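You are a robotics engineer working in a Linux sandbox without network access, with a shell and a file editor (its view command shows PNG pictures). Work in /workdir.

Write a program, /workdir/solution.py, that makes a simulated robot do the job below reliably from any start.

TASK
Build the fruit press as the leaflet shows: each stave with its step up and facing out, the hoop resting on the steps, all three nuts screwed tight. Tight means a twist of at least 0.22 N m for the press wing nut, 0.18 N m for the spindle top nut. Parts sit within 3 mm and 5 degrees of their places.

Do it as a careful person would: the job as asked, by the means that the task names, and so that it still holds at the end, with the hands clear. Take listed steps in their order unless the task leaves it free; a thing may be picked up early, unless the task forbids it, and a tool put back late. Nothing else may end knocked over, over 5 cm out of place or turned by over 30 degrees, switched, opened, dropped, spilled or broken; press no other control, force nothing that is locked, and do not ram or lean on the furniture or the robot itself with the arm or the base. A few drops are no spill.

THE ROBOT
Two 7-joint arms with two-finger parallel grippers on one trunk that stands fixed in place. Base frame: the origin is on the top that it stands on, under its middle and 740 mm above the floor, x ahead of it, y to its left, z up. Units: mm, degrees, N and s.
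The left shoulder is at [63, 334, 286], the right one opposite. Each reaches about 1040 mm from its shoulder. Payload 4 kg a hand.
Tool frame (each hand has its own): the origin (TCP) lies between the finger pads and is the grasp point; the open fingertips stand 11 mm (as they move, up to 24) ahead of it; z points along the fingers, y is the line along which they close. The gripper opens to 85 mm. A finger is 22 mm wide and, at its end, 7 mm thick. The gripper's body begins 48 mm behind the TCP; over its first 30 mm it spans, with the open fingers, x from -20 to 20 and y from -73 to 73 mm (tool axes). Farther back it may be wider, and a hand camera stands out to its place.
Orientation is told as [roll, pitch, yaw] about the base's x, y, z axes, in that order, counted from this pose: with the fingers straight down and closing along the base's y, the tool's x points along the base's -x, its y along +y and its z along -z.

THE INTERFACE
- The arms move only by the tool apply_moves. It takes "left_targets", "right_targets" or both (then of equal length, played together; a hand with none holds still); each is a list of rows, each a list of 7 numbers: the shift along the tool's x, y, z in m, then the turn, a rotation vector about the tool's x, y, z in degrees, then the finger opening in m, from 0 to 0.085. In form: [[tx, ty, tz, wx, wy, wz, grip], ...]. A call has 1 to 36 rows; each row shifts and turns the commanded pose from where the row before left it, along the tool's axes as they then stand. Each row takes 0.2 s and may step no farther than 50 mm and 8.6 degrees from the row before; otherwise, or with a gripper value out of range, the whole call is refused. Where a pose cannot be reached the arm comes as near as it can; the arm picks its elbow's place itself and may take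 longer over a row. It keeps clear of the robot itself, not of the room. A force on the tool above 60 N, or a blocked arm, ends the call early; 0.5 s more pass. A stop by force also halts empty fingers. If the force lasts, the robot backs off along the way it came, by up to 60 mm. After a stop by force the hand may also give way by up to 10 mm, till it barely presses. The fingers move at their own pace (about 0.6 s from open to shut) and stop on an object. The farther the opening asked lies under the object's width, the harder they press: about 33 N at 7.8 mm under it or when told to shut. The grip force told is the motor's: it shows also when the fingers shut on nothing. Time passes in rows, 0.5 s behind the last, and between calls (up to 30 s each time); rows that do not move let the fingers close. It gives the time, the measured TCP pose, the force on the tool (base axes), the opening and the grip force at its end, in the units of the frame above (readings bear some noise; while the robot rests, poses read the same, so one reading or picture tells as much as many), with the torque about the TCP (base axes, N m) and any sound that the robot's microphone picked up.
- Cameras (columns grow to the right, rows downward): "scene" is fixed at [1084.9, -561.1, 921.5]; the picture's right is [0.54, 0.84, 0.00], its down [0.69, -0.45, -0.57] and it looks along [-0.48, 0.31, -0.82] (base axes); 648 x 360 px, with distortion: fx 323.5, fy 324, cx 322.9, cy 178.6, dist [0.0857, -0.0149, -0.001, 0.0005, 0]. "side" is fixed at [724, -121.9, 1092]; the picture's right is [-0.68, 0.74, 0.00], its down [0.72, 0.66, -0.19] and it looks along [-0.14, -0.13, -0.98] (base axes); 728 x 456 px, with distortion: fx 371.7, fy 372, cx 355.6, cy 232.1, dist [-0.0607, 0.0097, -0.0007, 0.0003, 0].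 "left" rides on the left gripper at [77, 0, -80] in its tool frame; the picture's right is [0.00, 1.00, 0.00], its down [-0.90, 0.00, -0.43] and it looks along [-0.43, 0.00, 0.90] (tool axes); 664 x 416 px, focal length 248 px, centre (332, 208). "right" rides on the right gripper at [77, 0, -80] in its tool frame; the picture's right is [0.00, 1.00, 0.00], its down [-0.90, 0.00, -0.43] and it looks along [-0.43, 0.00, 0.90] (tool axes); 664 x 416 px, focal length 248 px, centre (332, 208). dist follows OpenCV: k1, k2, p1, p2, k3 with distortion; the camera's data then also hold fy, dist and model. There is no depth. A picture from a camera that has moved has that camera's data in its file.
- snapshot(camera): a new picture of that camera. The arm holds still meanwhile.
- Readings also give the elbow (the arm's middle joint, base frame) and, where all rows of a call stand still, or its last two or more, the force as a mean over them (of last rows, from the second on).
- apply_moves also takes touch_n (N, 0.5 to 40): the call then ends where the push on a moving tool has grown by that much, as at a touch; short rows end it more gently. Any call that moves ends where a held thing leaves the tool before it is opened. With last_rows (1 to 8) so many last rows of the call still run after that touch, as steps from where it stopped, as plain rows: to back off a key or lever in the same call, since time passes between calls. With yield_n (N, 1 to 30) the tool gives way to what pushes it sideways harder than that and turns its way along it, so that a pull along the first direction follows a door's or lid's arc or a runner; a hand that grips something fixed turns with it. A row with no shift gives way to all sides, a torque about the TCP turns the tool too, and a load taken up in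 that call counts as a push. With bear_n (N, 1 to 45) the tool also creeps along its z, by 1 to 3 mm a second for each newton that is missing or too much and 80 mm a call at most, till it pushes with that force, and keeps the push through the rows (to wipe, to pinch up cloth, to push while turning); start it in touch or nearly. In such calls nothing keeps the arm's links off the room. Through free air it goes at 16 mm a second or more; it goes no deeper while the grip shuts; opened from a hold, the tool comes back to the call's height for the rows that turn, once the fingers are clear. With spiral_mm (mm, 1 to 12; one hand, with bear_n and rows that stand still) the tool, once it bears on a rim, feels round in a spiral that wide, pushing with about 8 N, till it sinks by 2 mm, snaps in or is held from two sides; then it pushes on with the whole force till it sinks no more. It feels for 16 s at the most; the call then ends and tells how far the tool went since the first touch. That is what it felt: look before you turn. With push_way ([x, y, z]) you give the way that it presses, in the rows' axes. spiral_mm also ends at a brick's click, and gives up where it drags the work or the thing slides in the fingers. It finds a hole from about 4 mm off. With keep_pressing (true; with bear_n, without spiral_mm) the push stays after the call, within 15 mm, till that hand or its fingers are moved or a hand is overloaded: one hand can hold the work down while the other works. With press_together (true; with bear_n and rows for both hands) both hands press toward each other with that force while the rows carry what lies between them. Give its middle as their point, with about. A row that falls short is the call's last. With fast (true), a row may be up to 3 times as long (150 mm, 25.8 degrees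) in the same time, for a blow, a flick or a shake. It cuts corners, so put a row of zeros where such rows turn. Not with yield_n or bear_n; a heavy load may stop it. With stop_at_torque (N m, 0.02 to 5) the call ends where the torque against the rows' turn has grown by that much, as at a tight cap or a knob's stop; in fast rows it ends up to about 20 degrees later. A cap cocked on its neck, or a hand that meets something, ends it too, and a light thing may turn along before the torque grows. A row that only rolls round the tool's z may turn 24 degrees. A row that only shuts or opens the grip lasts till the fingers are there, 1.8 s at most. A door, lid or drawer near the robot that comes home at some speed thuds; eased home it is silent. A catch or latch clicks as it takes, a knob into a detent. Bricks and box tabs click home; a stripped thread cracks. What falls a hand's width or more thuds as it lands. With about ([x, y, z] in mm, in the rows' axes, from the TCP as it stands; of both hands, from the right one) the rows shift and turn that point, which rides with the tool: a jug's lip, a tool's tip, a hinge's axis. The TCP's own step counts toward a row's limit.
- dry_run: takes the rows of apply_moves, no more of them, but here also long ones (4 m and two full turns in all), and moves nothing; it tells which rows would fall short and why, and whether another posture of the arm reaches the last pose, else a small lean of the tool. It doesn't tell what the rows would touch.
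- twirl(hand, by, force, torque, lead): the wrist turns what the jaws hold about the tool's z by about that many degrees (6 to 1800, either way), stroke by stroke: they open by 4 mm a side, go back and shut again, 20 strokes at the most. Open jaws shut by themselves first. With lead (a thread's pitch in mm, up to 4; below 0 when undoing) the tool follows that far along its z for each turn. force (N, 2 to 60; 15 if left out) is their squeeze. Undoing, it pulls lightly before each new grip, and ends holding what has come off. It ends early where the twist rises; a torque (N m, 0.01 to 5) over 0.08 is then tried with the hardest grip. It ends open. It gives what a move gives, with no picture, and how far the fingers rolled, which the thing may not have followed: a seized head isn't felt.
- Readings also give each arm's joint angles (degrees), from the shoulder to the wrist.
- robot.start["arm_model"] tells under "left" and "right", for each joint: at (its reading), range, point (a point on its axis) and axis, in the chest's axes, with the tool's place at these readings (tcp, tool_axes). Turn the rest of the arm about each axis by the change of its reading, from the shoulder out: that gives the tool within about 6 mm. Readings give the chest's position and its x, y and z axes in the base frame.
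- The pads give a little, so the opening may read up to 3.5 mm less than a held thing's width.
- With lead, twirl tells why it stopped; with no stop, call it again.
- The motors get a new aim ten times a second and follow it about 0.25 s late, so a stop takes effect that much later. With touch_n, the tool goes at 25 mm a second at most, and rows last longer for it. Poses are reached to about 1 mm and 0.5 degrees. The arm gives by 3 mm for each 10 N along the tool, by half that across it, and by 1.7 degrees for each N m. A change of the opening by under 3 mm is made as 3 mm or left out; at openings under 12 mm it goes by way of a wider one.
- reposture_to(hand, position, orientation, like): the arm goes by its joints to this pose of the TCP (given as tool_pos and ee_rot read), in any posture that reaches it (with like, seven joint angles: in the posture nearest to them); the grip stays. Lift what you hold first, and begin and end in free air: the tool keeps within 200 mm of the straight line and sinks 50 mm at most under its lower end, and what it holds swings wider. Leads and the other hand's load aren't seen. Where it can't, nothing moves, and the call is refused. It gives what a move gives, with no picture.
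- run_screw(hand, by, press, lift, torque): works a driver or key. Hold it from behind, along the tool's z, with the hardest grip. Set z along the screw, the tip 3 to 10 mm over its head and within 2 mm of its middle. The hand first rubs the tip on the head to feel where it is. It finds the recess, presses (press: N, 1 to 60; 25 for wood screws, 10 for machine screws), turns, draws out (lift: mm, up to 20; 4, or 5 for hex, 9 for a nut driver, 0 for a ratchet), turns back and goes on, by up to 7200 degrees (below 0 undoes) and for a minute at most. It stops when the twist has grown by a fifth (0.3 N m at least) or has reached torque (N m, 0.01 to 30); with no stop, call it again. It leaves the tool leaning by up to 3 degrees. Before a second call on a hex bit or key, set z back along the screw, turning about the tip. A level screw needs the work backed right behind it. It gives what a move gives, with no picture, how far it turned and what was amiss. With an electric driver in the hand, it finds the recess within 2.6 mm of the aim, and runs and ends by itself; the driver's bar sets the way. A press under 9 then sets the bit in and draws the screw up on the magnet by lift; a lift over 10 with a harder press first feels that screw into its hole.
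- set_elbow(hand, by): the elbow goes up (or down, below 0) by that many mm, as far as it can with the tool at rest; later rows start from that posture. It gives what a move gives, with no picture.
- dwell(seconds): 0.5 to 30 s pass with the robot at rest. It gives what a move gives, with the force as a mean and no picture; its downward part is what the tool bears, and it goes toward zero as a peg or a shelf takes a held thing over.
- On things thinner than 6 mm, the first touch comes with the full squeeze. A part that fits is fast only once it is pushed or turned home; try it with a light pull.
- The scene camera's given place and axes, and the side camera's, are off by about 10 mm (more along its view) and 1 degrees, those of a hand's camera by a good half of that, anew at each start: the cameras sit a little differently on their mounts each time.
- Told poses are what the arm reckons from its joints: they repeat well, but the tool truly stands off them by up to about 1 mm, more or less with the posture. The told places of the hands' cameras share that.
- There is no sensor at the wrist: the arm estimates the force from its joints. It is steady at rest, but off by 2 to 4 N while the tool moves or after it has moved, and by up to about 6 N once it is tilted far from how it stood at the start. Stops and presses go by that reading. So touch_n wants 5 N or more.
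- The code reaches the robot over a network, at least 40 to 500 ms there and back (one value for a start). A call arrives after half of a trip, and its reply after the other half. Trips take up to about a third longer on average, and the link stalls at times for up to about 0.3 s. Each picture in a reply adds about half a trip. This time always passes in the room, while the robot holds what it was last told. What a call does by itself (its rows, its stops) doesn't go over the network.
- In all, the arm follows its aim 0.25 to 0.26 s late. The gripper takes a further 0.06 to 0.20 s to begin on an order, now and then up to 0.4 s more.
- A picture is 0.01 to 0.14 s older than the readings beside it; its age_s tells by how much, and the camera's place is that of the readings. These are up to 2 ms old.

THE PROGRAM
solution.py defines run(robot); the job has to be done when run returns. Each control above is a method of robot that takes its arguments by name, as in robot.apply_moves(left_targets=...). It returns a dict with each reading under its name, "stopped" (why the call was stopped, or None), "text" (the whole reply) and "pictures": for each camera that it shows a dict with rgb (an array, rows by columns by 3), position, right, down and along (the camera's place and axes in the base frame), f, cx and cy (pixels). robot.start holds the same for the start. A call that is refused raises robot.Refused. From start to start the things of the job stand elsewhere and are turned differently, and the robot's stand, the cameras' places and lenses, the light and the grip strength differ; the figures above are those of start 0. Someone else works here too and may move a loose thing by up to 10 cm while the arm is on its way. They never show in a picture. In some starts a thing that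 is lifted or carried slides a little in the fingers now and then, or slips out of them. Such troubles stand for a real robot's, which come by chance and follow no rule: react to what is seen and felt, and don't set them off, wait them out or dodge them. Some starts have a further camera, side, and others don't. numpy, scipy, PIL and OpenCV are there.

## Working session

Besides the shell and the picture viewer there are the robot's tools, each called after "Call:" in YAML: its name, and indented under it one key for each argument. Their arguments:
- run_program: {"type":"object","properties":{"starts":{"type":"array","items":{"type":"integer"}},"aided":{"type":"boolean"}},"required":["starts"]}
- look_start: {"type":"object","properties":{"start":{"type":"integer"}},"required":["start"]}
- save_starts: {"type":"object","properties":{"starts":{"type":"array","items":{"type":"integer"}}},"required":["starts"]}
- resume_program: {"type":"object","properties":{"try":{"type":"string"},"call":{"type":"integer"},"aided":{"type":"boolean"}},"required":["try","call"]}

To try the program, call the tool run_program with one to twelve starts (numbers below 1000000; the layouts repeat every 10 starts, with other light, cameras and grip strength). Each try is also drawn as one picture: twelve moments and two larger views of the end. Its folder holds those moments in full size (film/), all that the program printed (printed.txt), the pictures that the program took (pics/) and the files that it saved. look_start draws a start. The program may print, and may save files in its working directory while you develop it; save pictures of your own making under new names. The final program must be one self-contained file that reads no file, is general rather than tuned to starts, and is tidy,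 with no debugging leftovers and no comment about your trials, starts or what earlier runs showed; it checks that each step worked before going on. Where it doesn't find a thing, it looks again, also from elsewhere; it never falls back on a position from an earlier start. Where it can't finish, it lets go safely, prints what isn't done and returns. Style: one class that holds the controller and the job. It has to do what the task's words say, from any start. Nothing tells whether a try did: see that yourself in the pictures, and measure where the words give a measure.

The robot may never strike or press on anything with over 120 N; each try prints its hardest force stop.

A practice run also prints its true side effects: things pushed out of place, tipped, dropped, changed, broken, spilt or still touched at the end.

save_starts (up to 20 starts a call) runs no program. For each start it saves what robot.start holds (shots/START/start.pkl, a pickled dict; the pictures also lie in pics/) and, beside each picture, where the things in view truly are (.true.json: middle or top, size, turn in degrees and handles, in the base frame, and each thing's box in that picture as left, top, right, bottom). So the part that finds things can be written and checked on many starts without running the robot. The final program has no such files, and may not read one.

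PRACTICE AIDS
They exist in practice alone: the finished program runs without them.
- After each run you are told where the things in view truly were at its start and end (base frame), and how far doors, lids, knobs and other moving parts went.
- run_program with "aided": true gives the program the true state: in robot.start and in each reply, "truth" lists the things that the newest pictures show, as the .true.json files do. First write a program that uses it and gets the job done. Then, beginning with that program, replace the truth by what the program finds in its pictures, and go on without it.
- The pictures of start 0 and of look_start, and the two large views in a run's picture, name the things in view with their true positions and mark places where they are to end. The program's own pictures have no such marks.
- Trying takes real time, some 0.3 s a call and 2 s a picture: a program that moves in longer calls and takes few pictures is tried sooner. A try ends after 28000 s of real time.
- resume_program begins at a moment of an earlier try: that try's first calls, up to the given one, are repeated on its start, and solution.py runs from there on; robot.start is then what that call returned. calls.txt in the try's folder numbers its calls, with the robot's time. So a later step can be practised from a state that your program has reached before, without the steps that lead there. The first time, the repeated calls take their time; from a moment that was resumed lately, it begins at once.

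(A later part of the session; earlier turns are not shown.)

```bash
cd /workdir; cat src/a_geometry.py src/b_parts.py
```

```text
"""Builds the fruit press: ring, staves, hoop, plunger, beam, wing nuts, turning bar, top nut.

Units are mm, degrees and N. Poses are 4 x 4 matrices in the robot's base frame.
"""
from itertools import product
from types import SimpleNamespace as Record

import cv2
import numpy as np
from scipy import ndimage
from scipy.optimize import linear_sum_assignment
from scipy.spatial import ConvexHull
from scipy.spatial.transform import Rotation

X, Y, Z = np.eye(3)


# ---------------------------------------------------------------- poses

def unit(v):
    v = np.asarray(v, float)
    return v / np.maximum(np.linalg.norm(v, axis=-1, keepdims=True), 1e-12)


def shift(x=0.0, y=0.0, z=0.0):
    T = np.eye(4)
    T[:3, 3] = x, y, z
    return T


def turn(axis, angle=1.0):
    """Turn by the rotation vector axis * angle."""
    T = np.eye(4)
    T[:3, :3] = cv2.Rodrigues(np.radians(np.asarray(axis, float) * angle))[0]
    return T


def frame(origin, z, x):
    """Pose at origin with this z axis, and its x axis as near to x as can be."""
    T = shift(*origin)
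    z = unit(z)
    y = unit(np.cross(z, x))
    T[:3, :3] = np.stack([np.cross(y, z), y, z], axis=1)
    return T


def inverse(T):
    return np.linalg.inv(T)


def place(T, points):
    return np.asarray(points, float) @ T[:3, :3].T + T[:3, 3]


def place_balls(poses, balls):
    """The balls (rows of centre and radius) as they lie at each of these poses."""
    centres = balls[:, :3] @ poses[:, :3, :3].transpose(0, 2, 1) + poses[:, None, :3, 3]
    return np.dstack([centres, np.broadcast_to(balls[:, 3], centres.shape[:2])])


def about(point, T):
    """The turn T, made about a point."""
    return shift(*point) @ T @ shift(*-np.asarray(point, float))


def rotation_vector(R):
    return Rotation.from_matrix(R[:3, :3]).as_rotvec(degrees=True)


def heading(angle):
    return np.array([np.cos(np.radians(angle)), np.sin(np.radians(angle)), 0.0])


def bearing(v):
    return float(np.degrees(np.arctan2(v[1], v[0])))


def angle_between(a, b):
    return float(np.degrees(np.arccos(np.clip(unit(a) @ unit(b), -1, 1))))


def distance(a, b):
    return float(np.linalg.norm(np.asarray(a, float) - b))


def swing(a, b):
    """The rotation vector that takes direction a to b."""
    return unit(np.cross(a, b)) * angle_between(a, b)


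def lifted(T, height):
    return shift(z=height) @ T


def blend(A, B, stride=40.0, angle=8.0, long_way=False):
    """Poses after A up to B: z leans over the short way, while the pose rolls about it."""
    lean = swing(A[:3, 2], B[:3, 2])
    roll = bearing((turn(lean) @ A)[:3, :3].T @ B[:3, 0])
    if long_way:
        roll -= np.copysign(360, roll)
    count = int(max(distance(A[:3, 3], B[:3, 3]) / stride, np.hypot(np.linalg.norm(lean), roll) / angle)) + 1
    shares = np.arange(1, count + 1)[:, None] / count
    leans, rolls = (Rotation.from_rotvec(shares * v, degrees=True).as_matrix() for v in (lean, roll * Z))
    poses = np.tile(np.eye(4), (count, 1, 1))
    poses[:, :3, :3] = leans @ A[:3, :3] @ rolls
    poses[:, :3, 3] = A[:3, 3] + shares * (B[:3, 3] - A[:3, 3])
    return poses


def through(start, poses, **steps):
    """The way from start through these poses, in small steps."""
    return np.concatenate([blend(A, B, **steps) for A, B in zip([start, *poses], poses)])


def apart(A, B):
    """Distance and angle between two poses."""
    return distance(A[:3, 3], B[:3, 3]), float(np.linalg.norm(rotation_vector(inverse(A) @ B)))


def both_ways(*values):
    return sorted({*values, *(-v for v in values)})


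def spun(step, end=360):
    return [turn(Z, a) for a in range(0, end, step)]


def attitudes(step, rolls):
    """Turns that point z every way, with each of these rolls about it."""
    return [turn(Z, slew) @ turn(X, lean) @ roll for lean in range(0, 181, step) for roll in rolls
            for slew in np.linspace(0, 360, max(1, round(360 * np.sin(np.radians(lean)) / step)), endpoint=False)]


def grid(radius, step, heights=(0,)):
    ticks = np.arange(-(radius // step), radius // step + 1) * step
    return np.array([p for p in product(ticks, ticks, heights) if np.hypot(*p[:2]) <= radius], float)


def outside(outline, points):
    """How far the points lie outside the convex hull of the outline's points, seen from above."""
    sides = ConvexHull(outline[:, :2]).equations
    return (points[..., :2] @ sides[:, :2].T + sides[:, 2]).max(axis=-1)


# ---------------------------------------------------------------- shapes
#
# A shape holds what a camera can see of a thing and what a hand can bump into:
#   edges   rows of point, direction and the normals of the two faces that meet there
#   cones   rows of two axis points and two radii, whose outlines depend on the view
#   solids  convex pieces, each an array of corner points

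def shape(edges=(), cones=(), solids=()):
    return Record(edges=np.reshape(edges, (-1, 4, 3)), cones=np.reshape(cones, (-1, 8)),
                  solids=[np.asarray(s, float) for s in solids], hulls=None)


def join(*shapes):
    return shape(np.concatenate([s.edges for s in shapes]), np.concatenate([s.cones for s in shapes]),
                 [solid for s in shapes for solid in s.solids])


def moved(s, T):
    edges = s.edges @ T[:3, :3].T
    edges[:, 0] += T[:3, 3]
    cones = np.c_[place(T, s.cones[:, :3]), place(T, s.cones[:, 3:6]), s.cones[:, 6:]]
    return shape(edges, cones, [place(T, solid) for solid in s.solids])


def bulk(s):
    """The shape without anything to match in a picture."""
    return shape(solids=s.solids)


def cropped(s, centre, radius):
    """The shape with only those edges and outlines that lie near the centre."""
    edges, cones = (np.linalg.norm(points - centre, axis=1) < radius for points in (s.edges[:, 0], s.cones[:, 3:6]))
    return shape(s.edges[edges], s.cones[cones], s.solids)


def corners(s, T=np.eye(4)):
    return place(T, np.concatenate(s.solids))


def grounded(s, T, height=0.0):
    """The pose, raised or lowered till the shape's lowest point is at this height."""
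    return lifted(T, height - corners(s, T)[:, 2].min())


def line(a, b, n1, n2, step):
    a, b = np.asarray(a, float), np.asarray(b, float)
    count = max(1, round(distance(a, b) / step))
    return [(a + (b - a) * (i + 0.5) / count, unit(b - a), n1, n2) for i in range(count)]


def rectangle(width, depth, x=0.0, y=0.0):
    return np.array([(-1, -1), (1, -1), (1, 1), (-1, 1)]) * (width / 2, depth / 2) + (x, y)


def circle(radius, count=24, x=0.0, y=0.0):
    angles = np.linspace(0, 2 * np.pi, count, endpoint=False)
    return np.c_[x + radius * np.cos(angles), y + radius * np.sin(angles)]


def rim(outline, z, face=1, hole=False, step=3.0):
    """Edges round an anticlockwise outline on a face that looks up (1) or down (-1)."""
    edges = []
    for a, b in zip(outline, np.roll(outline, -1, axis=0)):
        side = unit([b[1] - a[1], a[0] - b[0], 0])
        edges += line([*a, z], [*b, z], face * Z, face * Z if hole else side, step)
    return shape(edges)


def tier(outline, z):
    return np.c_[outline, np.full(len(outline), z)]


def polytope(*tiers, step=3.0):
    """The convex hull of these sets of points, with its sharp edges."""
    points = np.vstack(tiers)
    hull, edges = ConvexHull(points), []
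    for face, (triangle, neighbours) in enumerate(zip(hull.simplices, hull.neighbors)):
        for far_corner, neighbour in enumerate(neighbours):
            n1, n2 = hull.equations[[face, neighbour], :3]
            if face < neighbour and n1 @ n2 < 0.9:
                edges += line(*points[np.delete(triangle, far_corner)], n1, n2, step)
    return shape(edges, solids=[points])


def prism(outline, z0, z1, step=3.0):
    return polytope(tier(outline, z0), tier(outline, z1), step=step)


def box(width, depth, z0, z1, x=0.0, y=0.0, step=3.0):
    return prism(rectangle(width, depth, x, y), z0, z1, step)


def rod(r0, r1, z0, z1, ends=(1, -1), step=3.0):
    """A cylinder or cone on the z axis, with rims at the named ends (1 top, -1 foot)."""
    solid = [(*p, z) for r, z in ((r0, z0), (r1, z1)) for p in circle(r, 12 if r0 < 20 else 24)]
    body = shape(cones=[0, 0, z0, 0, 0, z1, r0, r1], solids=[solid])
    rims = [rim(circle(r, max(16, int(6.3 * r / step))), z, face, step=99)
            for r, z, face in ((r1, z1, 1), (r0, z0, -1)) if face in ends]
    return join(body, *rims)


def tube(inner, outer, z0, z1, step=3.0):
    count = int(6.3 * outer / step)
    sector = [(*(r * heading(a)[:2]), z) for r in (inner + 0.4, outer) for a in (-7.5, 7.5) for z in (z0, z1)]
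    body = shape(cones=[0, 0, z0, 0, 0, z1, outer, outer],
                 solids=[place(turn(Z, a), sector) for a in range(0, 360, 15)])
    return join(body, *[rim(circle(r, count), z, face, hole=r == inner, step=99)
                        for r in (inner, outer) for z, face in ((z1, 1), (z0, -1))])


def hulls(s):
    """Face planes, bounding boxes and bounding spheres of a shape's solids."""
    if s.hulls is None:
        faces = [np.unique(ConvexHull(solid).equations.round(4), axis=0) for solid in s.solids]
        most = max(len(f) for f in faces)
        centres = np.array([solid.mean(axis=0) for solid in s.solids])
        lows, highs = (np.array([end(solid, axis=0) for solid in s.solids]) for end in (np.min, np.max))
        s.hulls = Record(
            planes=np.array([np.vstack([f] + [f[:1]] * (most - len(f))) for f in faces]), centres=centres,
            lows=lows, highs=highs, low=lows.min(axis=0), high=highs.max(axis=0),
            radii=np.array([np.linalg.norm(solid - c, axis=1).max() for solid, c in zip(s.solids, centres)]))
    return s.hulls


def hidden(s, T, eye, points):
    """Which points the shape at pose T hides from the eye."""
    h, back = hulls(s), inverse(T)
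    eye, points = place(back, eye), place(back, points)
    rays = points - eye
    along = np.clip((h.centres - eye) @ rays.T / (rays ** 2).sum(axis=1), 0, 1)
    gaps = np.linalg.norm(eye + along[..., None] * rays - h.centres[:, None], axis=2)
    solid, ray = np.nonzero(gaps < h.radii[:, None])
    planes = h.planes[solid]
    start = planes[..., :3] @ eye + planes[..., 3] + 0.3
    slope = np.einsum("nfk,nk->nf", planes[..., :3], rays[ray])
    slope[slope == 0] = 1e-9
    cut = -start / slope
    enter = np.where(slope < 0, cut, 0).max(axis=1, initial=0)
    leave = np.where(slope > 0, cut, 1).min(axis=1, initial=1)
    result = np.zeros(len(points), bool)
    result[ray[enter < leave]] = True
    return result


def gaps_to(s, T, balls, enough):
    """For each set of balls (rows of centre and radius), its distance to the shape at pose T."""
    h = hulls(s)
    result = np.full(len(balls), float(enough))
    centres = place(inverse(T), balls[..., :3])
    outside = np.maximum(h.low - centres, centres - h.high).max(axis=-1)
    which, ball = np.nonzero(outside - balls[..., 3] < enough)
    centres, radii = centres[which, ball], balls[which, ball, 3]
    for planes, low, high in zip(h.planes, h.lows, h.highs):
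        rough = np.linalg.norm(np.maximum(np.maximum(low - centres, centres - high), 0), axis=1)
        near = rough - radii < enough
        if near.any():
            depth = (centres[near] @ planes[:, :3].T + planes[:, 3]).max(axis=1)
            np.minimum.at(result, which[near], np.where(depth > 0, np.maximum(depth, rough[near]), depth) - radii[near])
    return result


def visible_edges(s, T, eye, others=(), most=1500):
    """Points and directions, in the shape's frame, of the edges and outlines that the eye sees."""
    local = place(inverse(T), eye)
    facing = (np.einsum("nfk,nk->nf", s.edges[:, 2:], unit(local - s.edges[:, 0])) > 0.03).any(axis=1)
    points, ways = [s.edges[facing, 0]], [s.edges[facing, 1]]
    for cone in s.cones:
        a, b, ra, rb = cone[:3], cone[3:6], cone[6], cone[7]
        axis, length = unit(b - a), distance(a, b)
        height = (local - a) @ axis
        out = local - a - height * axis
        cos = (ra + (rb - ra) * height / length) / max(np.linalg.norm(out), 1e-6)
        if abs(cos) < 0.97:
            count = max(2, int(length / 2.5))
            for side in (1, -1):
                radial = cos * unit(out) + side * np.sqrt(1 - cos ** 2) * np.cross(axis, unit(out))
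                way = b - a + (rb - ra) * radial
                points.append(a + ra * radial + np.outer((np.arange(count) + 0.5) / count, way))
                ways.append(np.tile(unit(way), (count, 1)))
    points, ways = np.concatenate(points), np.concatenate(ways)
    some = np.linspace(0, len(points) - 1, min(most, len(points))).astype(int)
    points, ways = points[some], ways[some]
    for other, pose in [(s, T), *others]:
        keep = ~hidden(other, pose, eye, place(T, points))
        points, ways = points[keep], ways[keep]
    return points, ways



# ---------------------------------------------------------------- the shapes of the things
#
# Each part's frame has z up as it stands in the finished press, with the origin in its foot.
# The base's x runs from post to post and its spout points along -y.

MAT_TOP, BLOCK_TOP, RAIL_TOP, PAN_FLOOR = 8.0, 18.0, 20.0, 30.0
POST_X, POST_SHOULDER, POST_TOP = 82.0, 170.0, 203.0
RING_HEIGHT, SLOT_RADIUS = 17.0, 50.0
STAVE_HEIGHT, STAVE_STEP = 102.0, 88.0
HOOP_HEIGHT, BAR_HEIGHT = 26.0, 12.0
BEAM_HEIGHT, SQUARE_FOOT, SQUARE_TOP, SPINDLE_TOP = 16.0, 60.5, 71.0, 86.5
THREAD_PITCH = 1.25

# The ring's slots in the order of filling, those away from the spout first. A stave's step looks along its -y.
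SLOTS = [turn(Z, angle + 90) @ shift(y=-SLOT_RADIUS) for angle in (18, 90, 162, 54, 126, 198, 270, 342, 234, 306)]
RACK_SLOTS = [shift(x, y, MAT_TOP) for x in range(-104, 105, 52) for y in (-35, 35)]
RACK_REST = shift(0, 107, 53.6)


def base_shape():
    def oval(a, b):
        points = circle(1, 72)
        return points * (a, b) / (np.abs(points) ** 5).sum(axis=1, keepdims=True) ** 0.2

    outer, inner, top = oval(111.5, 82), oval(106.5, 77), 37.9
    edges = join(prism(outer, 22, top, step=5), rim(inner, top, hole=True, step=5)).edges
    at_spout = (np.abs(edges[:, 0, 0]) < 12) & (edges[:, 0, 1] < 0)
    walls = [[(*p, z) for p in (*outer[[i - 3, i]], *inner[[i - 3, i]]) for z in (0, top)] for i in range(0, 72, 3)]
    floor = [(*p, z) for p in inner[::3] for z in (0, PAN_FLOOR)]
    post = join(rod(7.9, 7.9, PAN_FLOOR, 167, ends=(1,)), rod(3.9, 3.9, 167, 199, ends=()),
                rod(3.9, 2, 199, POST_TOP, ends=()))
    return join(shape(edges[~at_spout], solids=[*walls, floor]), box(20, 22, 24, top - 2, y=-92.5),
                moved(post, shift(POST_X)), moved(post, shift(-POST_X)))


def ring_shape():
    slot = rim(rectangle(24, 12), RING_HEIGHT, hole=True)
    ear = join(box(37.3, 26, 0, 10, x=76.65), rim(circle(8.9, 20, POST_X), 10, hole=True))
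    return join(tube(40, 63, 0, RING_HEIGHT), ear, moved(ear, turn(Z, 180)), *[moved(slot, T) for T in SLOTS])


def stave_shape():
    plank, tongue = rectangle(24, 12), rectangle(24, 6, y=3)
    s = join(polytope(tier(rectangle(21, 9), 0), tier(plank, 2.5), tier(plank, STAVE_STEP), step=2),
             polytope(tier(tongue, STAVE_STEP), tier(tongue, 98), tier(rectangle(19.6, 1.6, y=3), STAVE_HEIGHT), step=2))
    seam = np.isclose(s.edges[:, 0, 2], STAVE_STEP) & (s.edges[:, 0, 1] > 0.1)
    return shape(s.edges[~seam], solids=s.solids)


def plunger_shape():
    return join(rod(39.4, 39.4, 0, 15.6), rod(12.3, 12.3, 15.6, 89, ends=()), rod(12.35, 12.35, 89, 92))


def beam_shape():
    holes = [rim(circle(4.5, 16, x), BEAM_HEIGHT, hole=True) for x in (POST_X, -POST_X)]
    spindle = join(rod(8.1, 8.1, -42.5, 0, ends=(-1,)), rod(13.2, 13.2, BEAM_HEIGHT, 24.2),
                   rod(8.1, 8.1, 24.2, 55.3, ends=()), rod(9.5, 9.5, 55.3, SQUARE_FOOT, step=2),
                   box(10, 10, SQUARE_FOOT, SQUARE_TOP, step=2), rod(3.1, 3.1, SQUARE_TOP, 82.5, ends=()),
                   rod(3.1, 1.5, 82.5, SPINDLE_TOP, ends=()))
    return join(box(195.5, 28, 0, BEAM_HEIGHT), *holes, spindle)


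def bar_shape():
    arm = join(rod(3, 3, 14, 36, ends=()), rod(3.4, 6, 36, 39, ends=(-1,)), rod(6, 6, 39, 62, ends=()),
               rod(6, 3.35, 62, 65, ends=(1,)))
    holes = [rim(rectangle(10.6, 10.6), z, face, hole=True, step=2) for z, face in ((BAR_HEIGHT, 1), (0, -1))]
    return join(box(26.8, 26.8, 0.6, BAR_HEIGHT - 0.6, step=2), *holes,
                *[moved(arm, shift(z=BAR_HEIGHT / 2) @ turn(Y, a)) for a in (90, -90)])


def bore(radius, height):
    return join(*[rim(circle(radius, 16), z, face, hole=True) for z, face in ((height, 1), (0, -1))])


def wing_nut_shape():
    outline = [(7.2, 3.3), (12.5, 4), (20.9, 15.3), (19.2, 20.8), (13.6, 21.7), (7.2, 11)]
    wing = moved(prism(outline, -1.85, 1.85, step=1.5), turn(X, 90))
    return join(rod(8.8, 8.8, 0, 11, step=1.5), bore(3.8, 11), wing, moved(wing, turn(Z, 180)))


def top_nut_shape():
    return join(rod(13.6, 13.6, 5.7, 15.4, ends=(-1,), step=1.5), rod(13.6, 12.7, 15.4, 16.3, ends=(1,), step=1.5),
                rod(9, 9, 0, 5.7, ends=(-1,), step=1.5), bore(4.2, 16.3))


def rack_shape():
    """The rack's frame lies on the table amid its ten slots."""
    rails = [box(248, 22, MAT_TOP, RAIL_TOP, y=y, step=6) for y in (35, -35)]
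    pegs = [moved(rod(3.2, 3.2, MAT_TOP, 17, ends=(1,)), shift(x, -110)) for x in (110, -110)]
    rests = [box(12, 41, MAT_TOP, 58, x=x, y=107, step=6) for x in (58, -58)]
    return join(box(270, 280, 0, MAT_TOP, y=-5, step=6), *rails, *pegs, *rests, box(24, 24, MAT_TOP, BLOCK_TOP, y=-110))


def leaflet_shape():
    """A board that leans back toward +y on a wedge."""
    board = moved(box(442, 3, 0, 306, y=1.5, step=8), turn(X, -30))
    return join(board, shape(solids=[np.vstack([board.solids[0], board.solids[0] * (1, 1, 0)])]))


def stand_shape(arms):
    """The robot's camera mast and the pedestals of its arms."""
    pedestals = [moved(rod(58, 58, 0, arm.points[1, 2] + 50), shift(*arm.points[0, :2])) for arm in arms]
    return bulk(join(rod(46, 46, 0, 52), rod(32, 32, 52, 210), rod(22, 22, 210, 1100), *pedestals))
```

```bash
cd /workdir; cat src/c_vision.py
```

```text
# ---------------------------------------------------------------- pictures
#
# A view holds a picture, its camera's pose (x right, y down, z along the view),
# its lens, and a mask of the pixels that the robot's own fingers leave free.

# The share of a shape's edges that has to show: of a thing that is expected there, of one that is sought,
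# and to end the search.
SEEN, FOUND, CLEAR = 0.25, 0.33, 0.45


def make_view(picture, mount=np.eye(4), table=None):
    rgb = picture["rgb"]
    told = frame(picture["position"], picture["along"], picture["right"])
    lab = cv2.cvtColor(rgb.astype(np.float32) / 255, cv2.COLOR_RGB2Lab)
    return Record(rgb=rgb, lab=cv2.GaussianBlur(lab, (0, 0), 0.6), told=told, pose=told @ mount,
                  focal=np.array([picture["f"], picture.get("fy", picture["f"])]),
                  centre=np.array([picture["cx"], picture["cy"]]) - 0.5,
                  dist=np.asarray(picture.get("dist", np.zeros(5)), float),
                  free=np.ones(rgb.shape[:2], np.uint8), slopes={}, table=table)


def project(view, points):
    local = place(inverse(view.pose), points)
    flat = local[..., :2] / np.maximum(local[..., 2:], 1.0)
    if view.dist.any():
        r2 = np.minimum((flat ** 2).sum(axis=-1, keepdims=True), 2.0)
        flat = flat * (1 + view.dist[0] * r2 + view.dist[1] * r2 ** 2)
    return np.where(local[..., 2:] > 1, flat * view.focal + view.centre, -1e4)


def sample(image, pixels, smooth=cv2.INTER_LINEAR):
    """The image at these pixels, zero outside."""
    flat = pixels.reshape(-1, 2).astype(np.float32)
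    padded = np.zeros((len(flat) // 1024 + 1, 1024, 2), np.float32)
    padded.reshape(-1, 2)[:len(flat)] = np.clip(flat, -100, 5000)
    values = cv2.remap(image, padded, None, smooth)
    return values.reshape(-1, *image.shape[2:])[:len(flat)].reshape(pixels.shape[:-1] + image.shape[2:])


def in_sight(view, pixels, border=3):
    size = np.array(view.free.shape[::-1])
    inside = ((pixels > border) & (pixels < size - 1 - border)).all(axis=-1)
    return inside & (sample(view.free, pixels, cv2.INTER_NEAREST) > 0)


def edge_pixels(view, points, ways):
    """Pixels of edge points, the normals of the edges there, and how many pixels a millimetre of them takes."""
    pixels = project(view, points)
    along = (project(view, points + 0.2 * ways) - pixels) / 0.2
    return pixels, unit(along[..., ::-1] * (-1, 1)), np.linalg.norm(along, axis=-1)


def find_edges(view, pixels, normals, reach):
    """Offset along each normal to the likeliest edge within reach pixels, and its contrast."""
    steps = np.arange(-2 * np.ceil(reach) - 3, 2 * np.ceil(reach) + 4) / 2
    along = np.stack([normals[:, 1], -normals[:, 0]], axis=1)
    scan = pixels[:, None] + steps[:, None] * normals[:, None]
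    profile = sum(sample(view.lab, scan + k * along[:, None], cv2.INTER_CUBIC) for k in (-1, 0, 1)) / 3
    slope = np.linalg.norm(profile[:, 2:] - profile[:, :-2], axis=2)
    before, middle, after = slope[:, :-2], slope[:, 1:-1], slope[:, 2:]
    steps = steps[2:-2]
    peak = (middle >= before) & (middle > after) & in_sight(view, scan[:, 2:-2])
    merit = np.where(peak, np.sqrt(middle) * np.exp(-(steps / reach) ** 2), 0)
    best = np.arange(len(pixels)), merit.argmax(axis=1)
    a, b, c = before[best], middle[best], after[best]
    offset = steps[best[1]] + 0.25 * np.clip((c - a) / np.maximum(2 * b - a - c, 1e-6), -1, 1)
    return offset, np.where(merit[best] > 0, b, 0)


def fit(s, T, views, spread, reaches=(8, 5, 3, 2, 1.5, 1.5), others=(), axes=None):
    """Move the shape from pose T till its edges lie on those in the views.

    spread is how far the pose may be off, along and about the axes of the pose `axes` (by default
    the shape's own); 0 holds that freedom fixed. The result has the pose, the number of edge points
    and the share of them that found an edge. In that share the edges that look large count most,
    and it is less for a shape that others mostly hide.
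    """
    spread = np.asarray(spread, float)
    axes = T if axes is None else axes
    grip = inverse(axes) @ T
    x = np.zeros(6)

    def pose(x):
        return axes @ shift(*x[:3] * spread[:3]) @ turn(x[3:] * spread[3:]) @ grip

    for reach in reaches:
        now, nudged, measures = pose(x), [pose(x + 1e-3 * e) for e in np.eye(6)], []
        for view in views:
            points, ways = visible_edges(s, now, view.pose[:3, 3], others)
            pixels, normals, scales = edge_pixels(view, place(now, points), ways @ now[:3, :3].T)
            points, pixels, normals, scales = (v[in_sight(view, pixels)] for v in (points, pixels, normals, scales))
            slopes = [((project(view, place(n, points)) - pixels) * normals).sum(axis=1) / 1e-3 for n in nudged]
            measures.append((np.stack(slopes, axis=1), *find_edges(view, pixels, normals, reach), scales))
        slope, offset, contrast, scale = map(np.concatenate, zip(*measures))
        count = len(offset)
        if count < 8:
            return Record(pose=T, share=0.0, count=count)
        trust = contrast ** 2 / (contrast ** 2 + 3.0 ** 2)
        step = np.zeros(6)
        for width in (0.6, 0.4, 0.3, 0.3):
            weight = trust / (1 + ((offset - slope @ step) / (width * reach)) ** 2) ** 2
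            normal = slope.T * weight @ slope + np.eye(6)
            step = np.linalg.solve(normal, slope.T @ (weight * offset) - x)
        x = x + step
    hits = count * np.average(trust * np.exp(-((offset - slope @ step) / 0.8) ** 2), weights=scale ** 2)
    unhidden = sum(in_sight(view, project(view, place(now, visible_edges(s, now, view.pose[:3, 3])[0]))).sum()
                   for view in views if others)
    return Record(pose=pose(x), share=float(hits / max(count, 0.45 * unhidden, 40)), count=count)


def slope_map(view, blur):
    """Per pixel, the products of the colour slopes, scaled so that a clear edge counts 1."""
    if blur not in view.slopes:
        gx, gy = (cv2.Sobel(view.lab, cv2.CV_32F, *d, scale=0.125) for d in ((1, 0), (0, 1)))
        xx, xy, yy = ((a * b).sum(axis=2) for a, b in ((gx, gx), (gx, gy), (gy, gy)))
        products = np.dstack([xx - yy, 2 * xy]) * (view.free / (xx + yy + 3.0 ** 2))[..., None]
        view.slopes[blur] = cv2.GaussianBlur(products.astype(np.float32), (0, 0), blur) * np.float32(1 + 0.6 * blur)
    return view.slopes[blur]


def in_the_way(others, views, centre, radius):
    """Those of the shapes and poses that may hide a ball from these views."""
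    sight = np.concatenate([np.linspace((*centre, radius), (*view.pose[:3, 3], 0), 30) for view in views])
    return [(s, T) for s, T in others if gaps_to(s, T, sight[None], 8)[0] < 8]


def sweep(s, poses, shifts, views, blur, others=()):
    """Score each pose at each shift by how well the shape's edges run along those in the views."""
    scores = np.zeros((len(poses), len(shifts)))
    for i, T in enumerate(poses):
        total = 1e-6
        for view in views:
            points, ways = visible_edges(s, T, view.pose[:3, 3], others, most=130)
            points = place(T, points)
            n = edge_pixels(view, points, ways @ T[:3, :3].T)[1]
            pixels = project(view, points + shifts[:, None])
            doubled = np.c_[n[:, 0] ** 2 - n[:, 1] ** 2, 2 * n[:, 0] * n[:, 1]]
            scores[i] += (sample(slope_map(view, blur), pixels) * doubled).sum(axis=(1, 2))
            total = total + in_sight(view, pixels).sum(axis=1) + 20
        scores[i] /= total
    return scores


def likeliest(fits):
    return max(fits, key=lambda result: result.share)


def search(s, poses, shifts, views, blur, spread, others=(), keep=6, axes=None):
    """The best fit from among the best of these poses and shifts."""
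    middle, size = (hulls(s).low + hulls(s).high) / 2, distance(hulls(s).low, hulls(s).high) / 2
    others = in_the_way(others, views, place(poses[0], middle), size + np.abs(shifts).max())
    scores = sweep(s, poses, shifts, views, blur, others)
    results = []
    for i in np.argsort(-scores.max(axis=1))[:keep]:
        T = shift(*shifts[scores[i].argmax()]) @ poses[i]
        pivot = shift(*place(T, middle)) if axes is None else axes
        results.append(fit(s, T, views, spread, (2.5 * blur, 1.7 * blur, 3, 2, 1.5), others, pivot))
    return likeliest(results)


# A colour is told by the limits of log(red / green), log(green / blue) and log(brightness),
# each less that of the table top in the same camera.
COLOURS = {
    "red": ((0.3, 3), (-0.5, 0.25), (-3, 1)),
    "oak": ((0.07, 0.45), (0.16, 0.55), (-1.7, 0.3)),
    "brass": ((-0.3, 0.45), (0.52, 4), (-2, 1)),
    "blue": ((-0.5, -0.1), (-0.45, -0.1), (-1.2, 0.3)),
    "iron": ((-0.24, 0), (-0.28, -0.03), (-2.5, -0.45)),
    "black": ((-0.22, 0.13), (-0.3, 0.08), (-5, -1.1)),
    "white": ((-0.25, -0.06), (-0.25, -0.06), (-0.3, 1))}


def shades(rgb):
    return np.log(rgb + np.float32(4)) @ np.array([(1, 0, 1 / 3), (-1, 1, 1 / 3), (0, -1, 1 / 3)], np.float32)


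def table_shade(views):
    """The shade of the table top, which is most of what is bright in front of the robot."""
    pixels = [project(view, grid(330, 15) + 330 * X) for view in views]
    seen = np.concatenate([shades(sample(view.rgb, p))[in_sight(view, p)] for view, p in zip(views, pixels)])
    return np.median(seen[seen[:, 2] > np.median(seen[:, 2]) - 0.15], axis=0)


def colour_map(view, colour):
    """For each pixel, from 0 to 1, whether it has this colour."""
    low, high = np.array(COLOURS[colour], np.float32).T
    shade = shades(cv2.GaussianBlur(view.rgb, (0, 0), 0.7)) - view.table
    return np.clip(np.minimum(shade - low, high - shade).min(axis=2) / 0.06 + 0.5, 0, 1)


def altered(view, **changes):
    return Record(**{**vars(view), "slopes": {}, **changes})


def favouring(view, colour):
    """The view, with the edges that touch this colour counting most in a sweep."""
    near = cv2.dilate(cv2.blur(colour_map(view, colour), (3, 3)), np.ones((7, 7)))
    return altered(view, free=view.free * (0.25 + 0.75 * near))


def uncovered(view, solids):
    """The view's free pixels, less those that these solids cover."""
    free = view.free.copy()
    for solid in solids:
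        pixels = project(view, solid)
        pixels = pixels[pixels[:, 0] > -1e4]
        if len(pixels) > 2:
            cv2.fillConvexPoly(free, cv2.convexHull(np.int32(np.round(pixels))), 0)
    return cv2.erode(free, np.ones((3, 3)))


def sightings(thing, views, area, heights, known):
    """Points in the area where the views agree on the thing's colour, which no known thing accounts for."""
    step = max(thing.girth / 5, np.ptp(area[:, :2], axis=0).max() / 260)
    plane = np.dstack(np.meshgrid(*[np.arange(v.min(), v.max(), step) for v in area.T[:2]], 0))
    width = 2 * round(thing.girth / step) + 1
    disc = cv2.GaussianBlur(np.pad(cv2.getStructuringElement(cv2.MORPH_ELLIPSE, (width, width)), 2) * 1.0, (0, 0), 1)
    colours = [colour_map(view, thing.colour) for view in views]
    solids = [(place(t.pose, solid), t.colour == thing.colour) for t in known for solid in t.shape.solids]
    layers = []
    for z in heights:
        covers = [solid if alike else np.maximum(solid, (-1e4, -1e4, z)) for solid, alike in solids
                  if alike or solid[:, 2].max() > z + 3]
        sums = np.zeros((*plane.shape[:2], 3))
        for view, colour in zip(views, colours):
            free = uncovered(view, covers)
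            seen = sample(np.dstack([colour * free, free]), project(view, plane + z * Z))
            seen = cv2.filter2D(seen, -1, disc / disc.sum(), borderType=cv2.BORDER_CONSTANT)
            sums += np.dstack([seen, np.sqrt(np.maximum(seen[..., 0] * seen[..., 1], 0))])
        agreed = (sums[..., 2] / (sums[..., 1] + 0.3)) ** 2
        around = cv2.blur(agreed, (3 * width, 3 * width), borderType=cv2.BORDER_REPLICATE)
        layers.append(agreed - around if thing.tumbles else agreed)
    merit, best = np.max(layers, axis=0) * (outside(area, plane) < 0), np.argmax(layers, axis=0)
    peaks = np.argwhere((merit == ndimage.maximum_filter(merit, width)) & (merit > max(0.02, 0.12 * merit.max())))
    return [plane[i, j] + heights[best[i, j]] * Z for i, j in sorted(peaks, key=lambda peak: -merit[tuple(peak)])]


def match(thing, s, point, turns, views, others):
    """The best fit of the thing's shape s, in one of these turns, with the middle of its colour near the point."""
    views = [view for view in views if in_sight(view, project(view, point + grid(thing.girth, thing.girth))).any()]
    poses = [shift(*point) @ R @ shift(*-thing.middle) for R in turns]
    if not views:
        return Record(pose=poses[0], share=0.0, count=0)
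    pixel = np.median([distance(view.pose[:3, 3], point) / view.focal[0] for view in views])
    doubt = max(0.4 * thing.girth, thing.slack) + 4 * pixel + 3
    blur = int(np.clip(round(max(doubt / 7, thing.radius / 20) / pixel), 2, 4))
    step = 1.6 * blur * pixel
    if thing.tumbles:
        shifts, spread = grid(doubt, step, both_ways(0, max(1.5 * step, 0.3 * thing.girth))), (4, 4, 4, 8, 8, 8)
    else:
        poses, shifts, spread = [lifted(T, -T[2, 3]) for T in poses], grid(thing.girth, step), (9, 9, 0, 0, 0, 4)
    best = search(s, poses, shifts, [favouring(view, thing.colour) for view in views], blur, spread, others)
    rivals = [fit(s, best.pose @ T, views, spread, (3, 2, 1.5), others, shift(*point)) for T in thing.lookalikes]
    best = likeliest([best, *rivals])
    if thing.tumbles:
        core = np.array([[(*place(best.pose, solid.mean(axis=0)), 0) for solid in s.solids]])
        depth = -min([core[0, :, 2].min(), *(gaps_to(other, T, core, 1)[0] for other, T in others)])
        skin = place_balls(best.pose[None], outline_balls(s))
        afloat = min([skin[0, :, 2].min(), *(gaps_to(other, T, skin, 30)[0] for other, T in others)])
        best.share *= np.clip(1 - max(depth, (afloat - 4 * pixel) / 2) / 12, 0.4, 1)
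    return best
```

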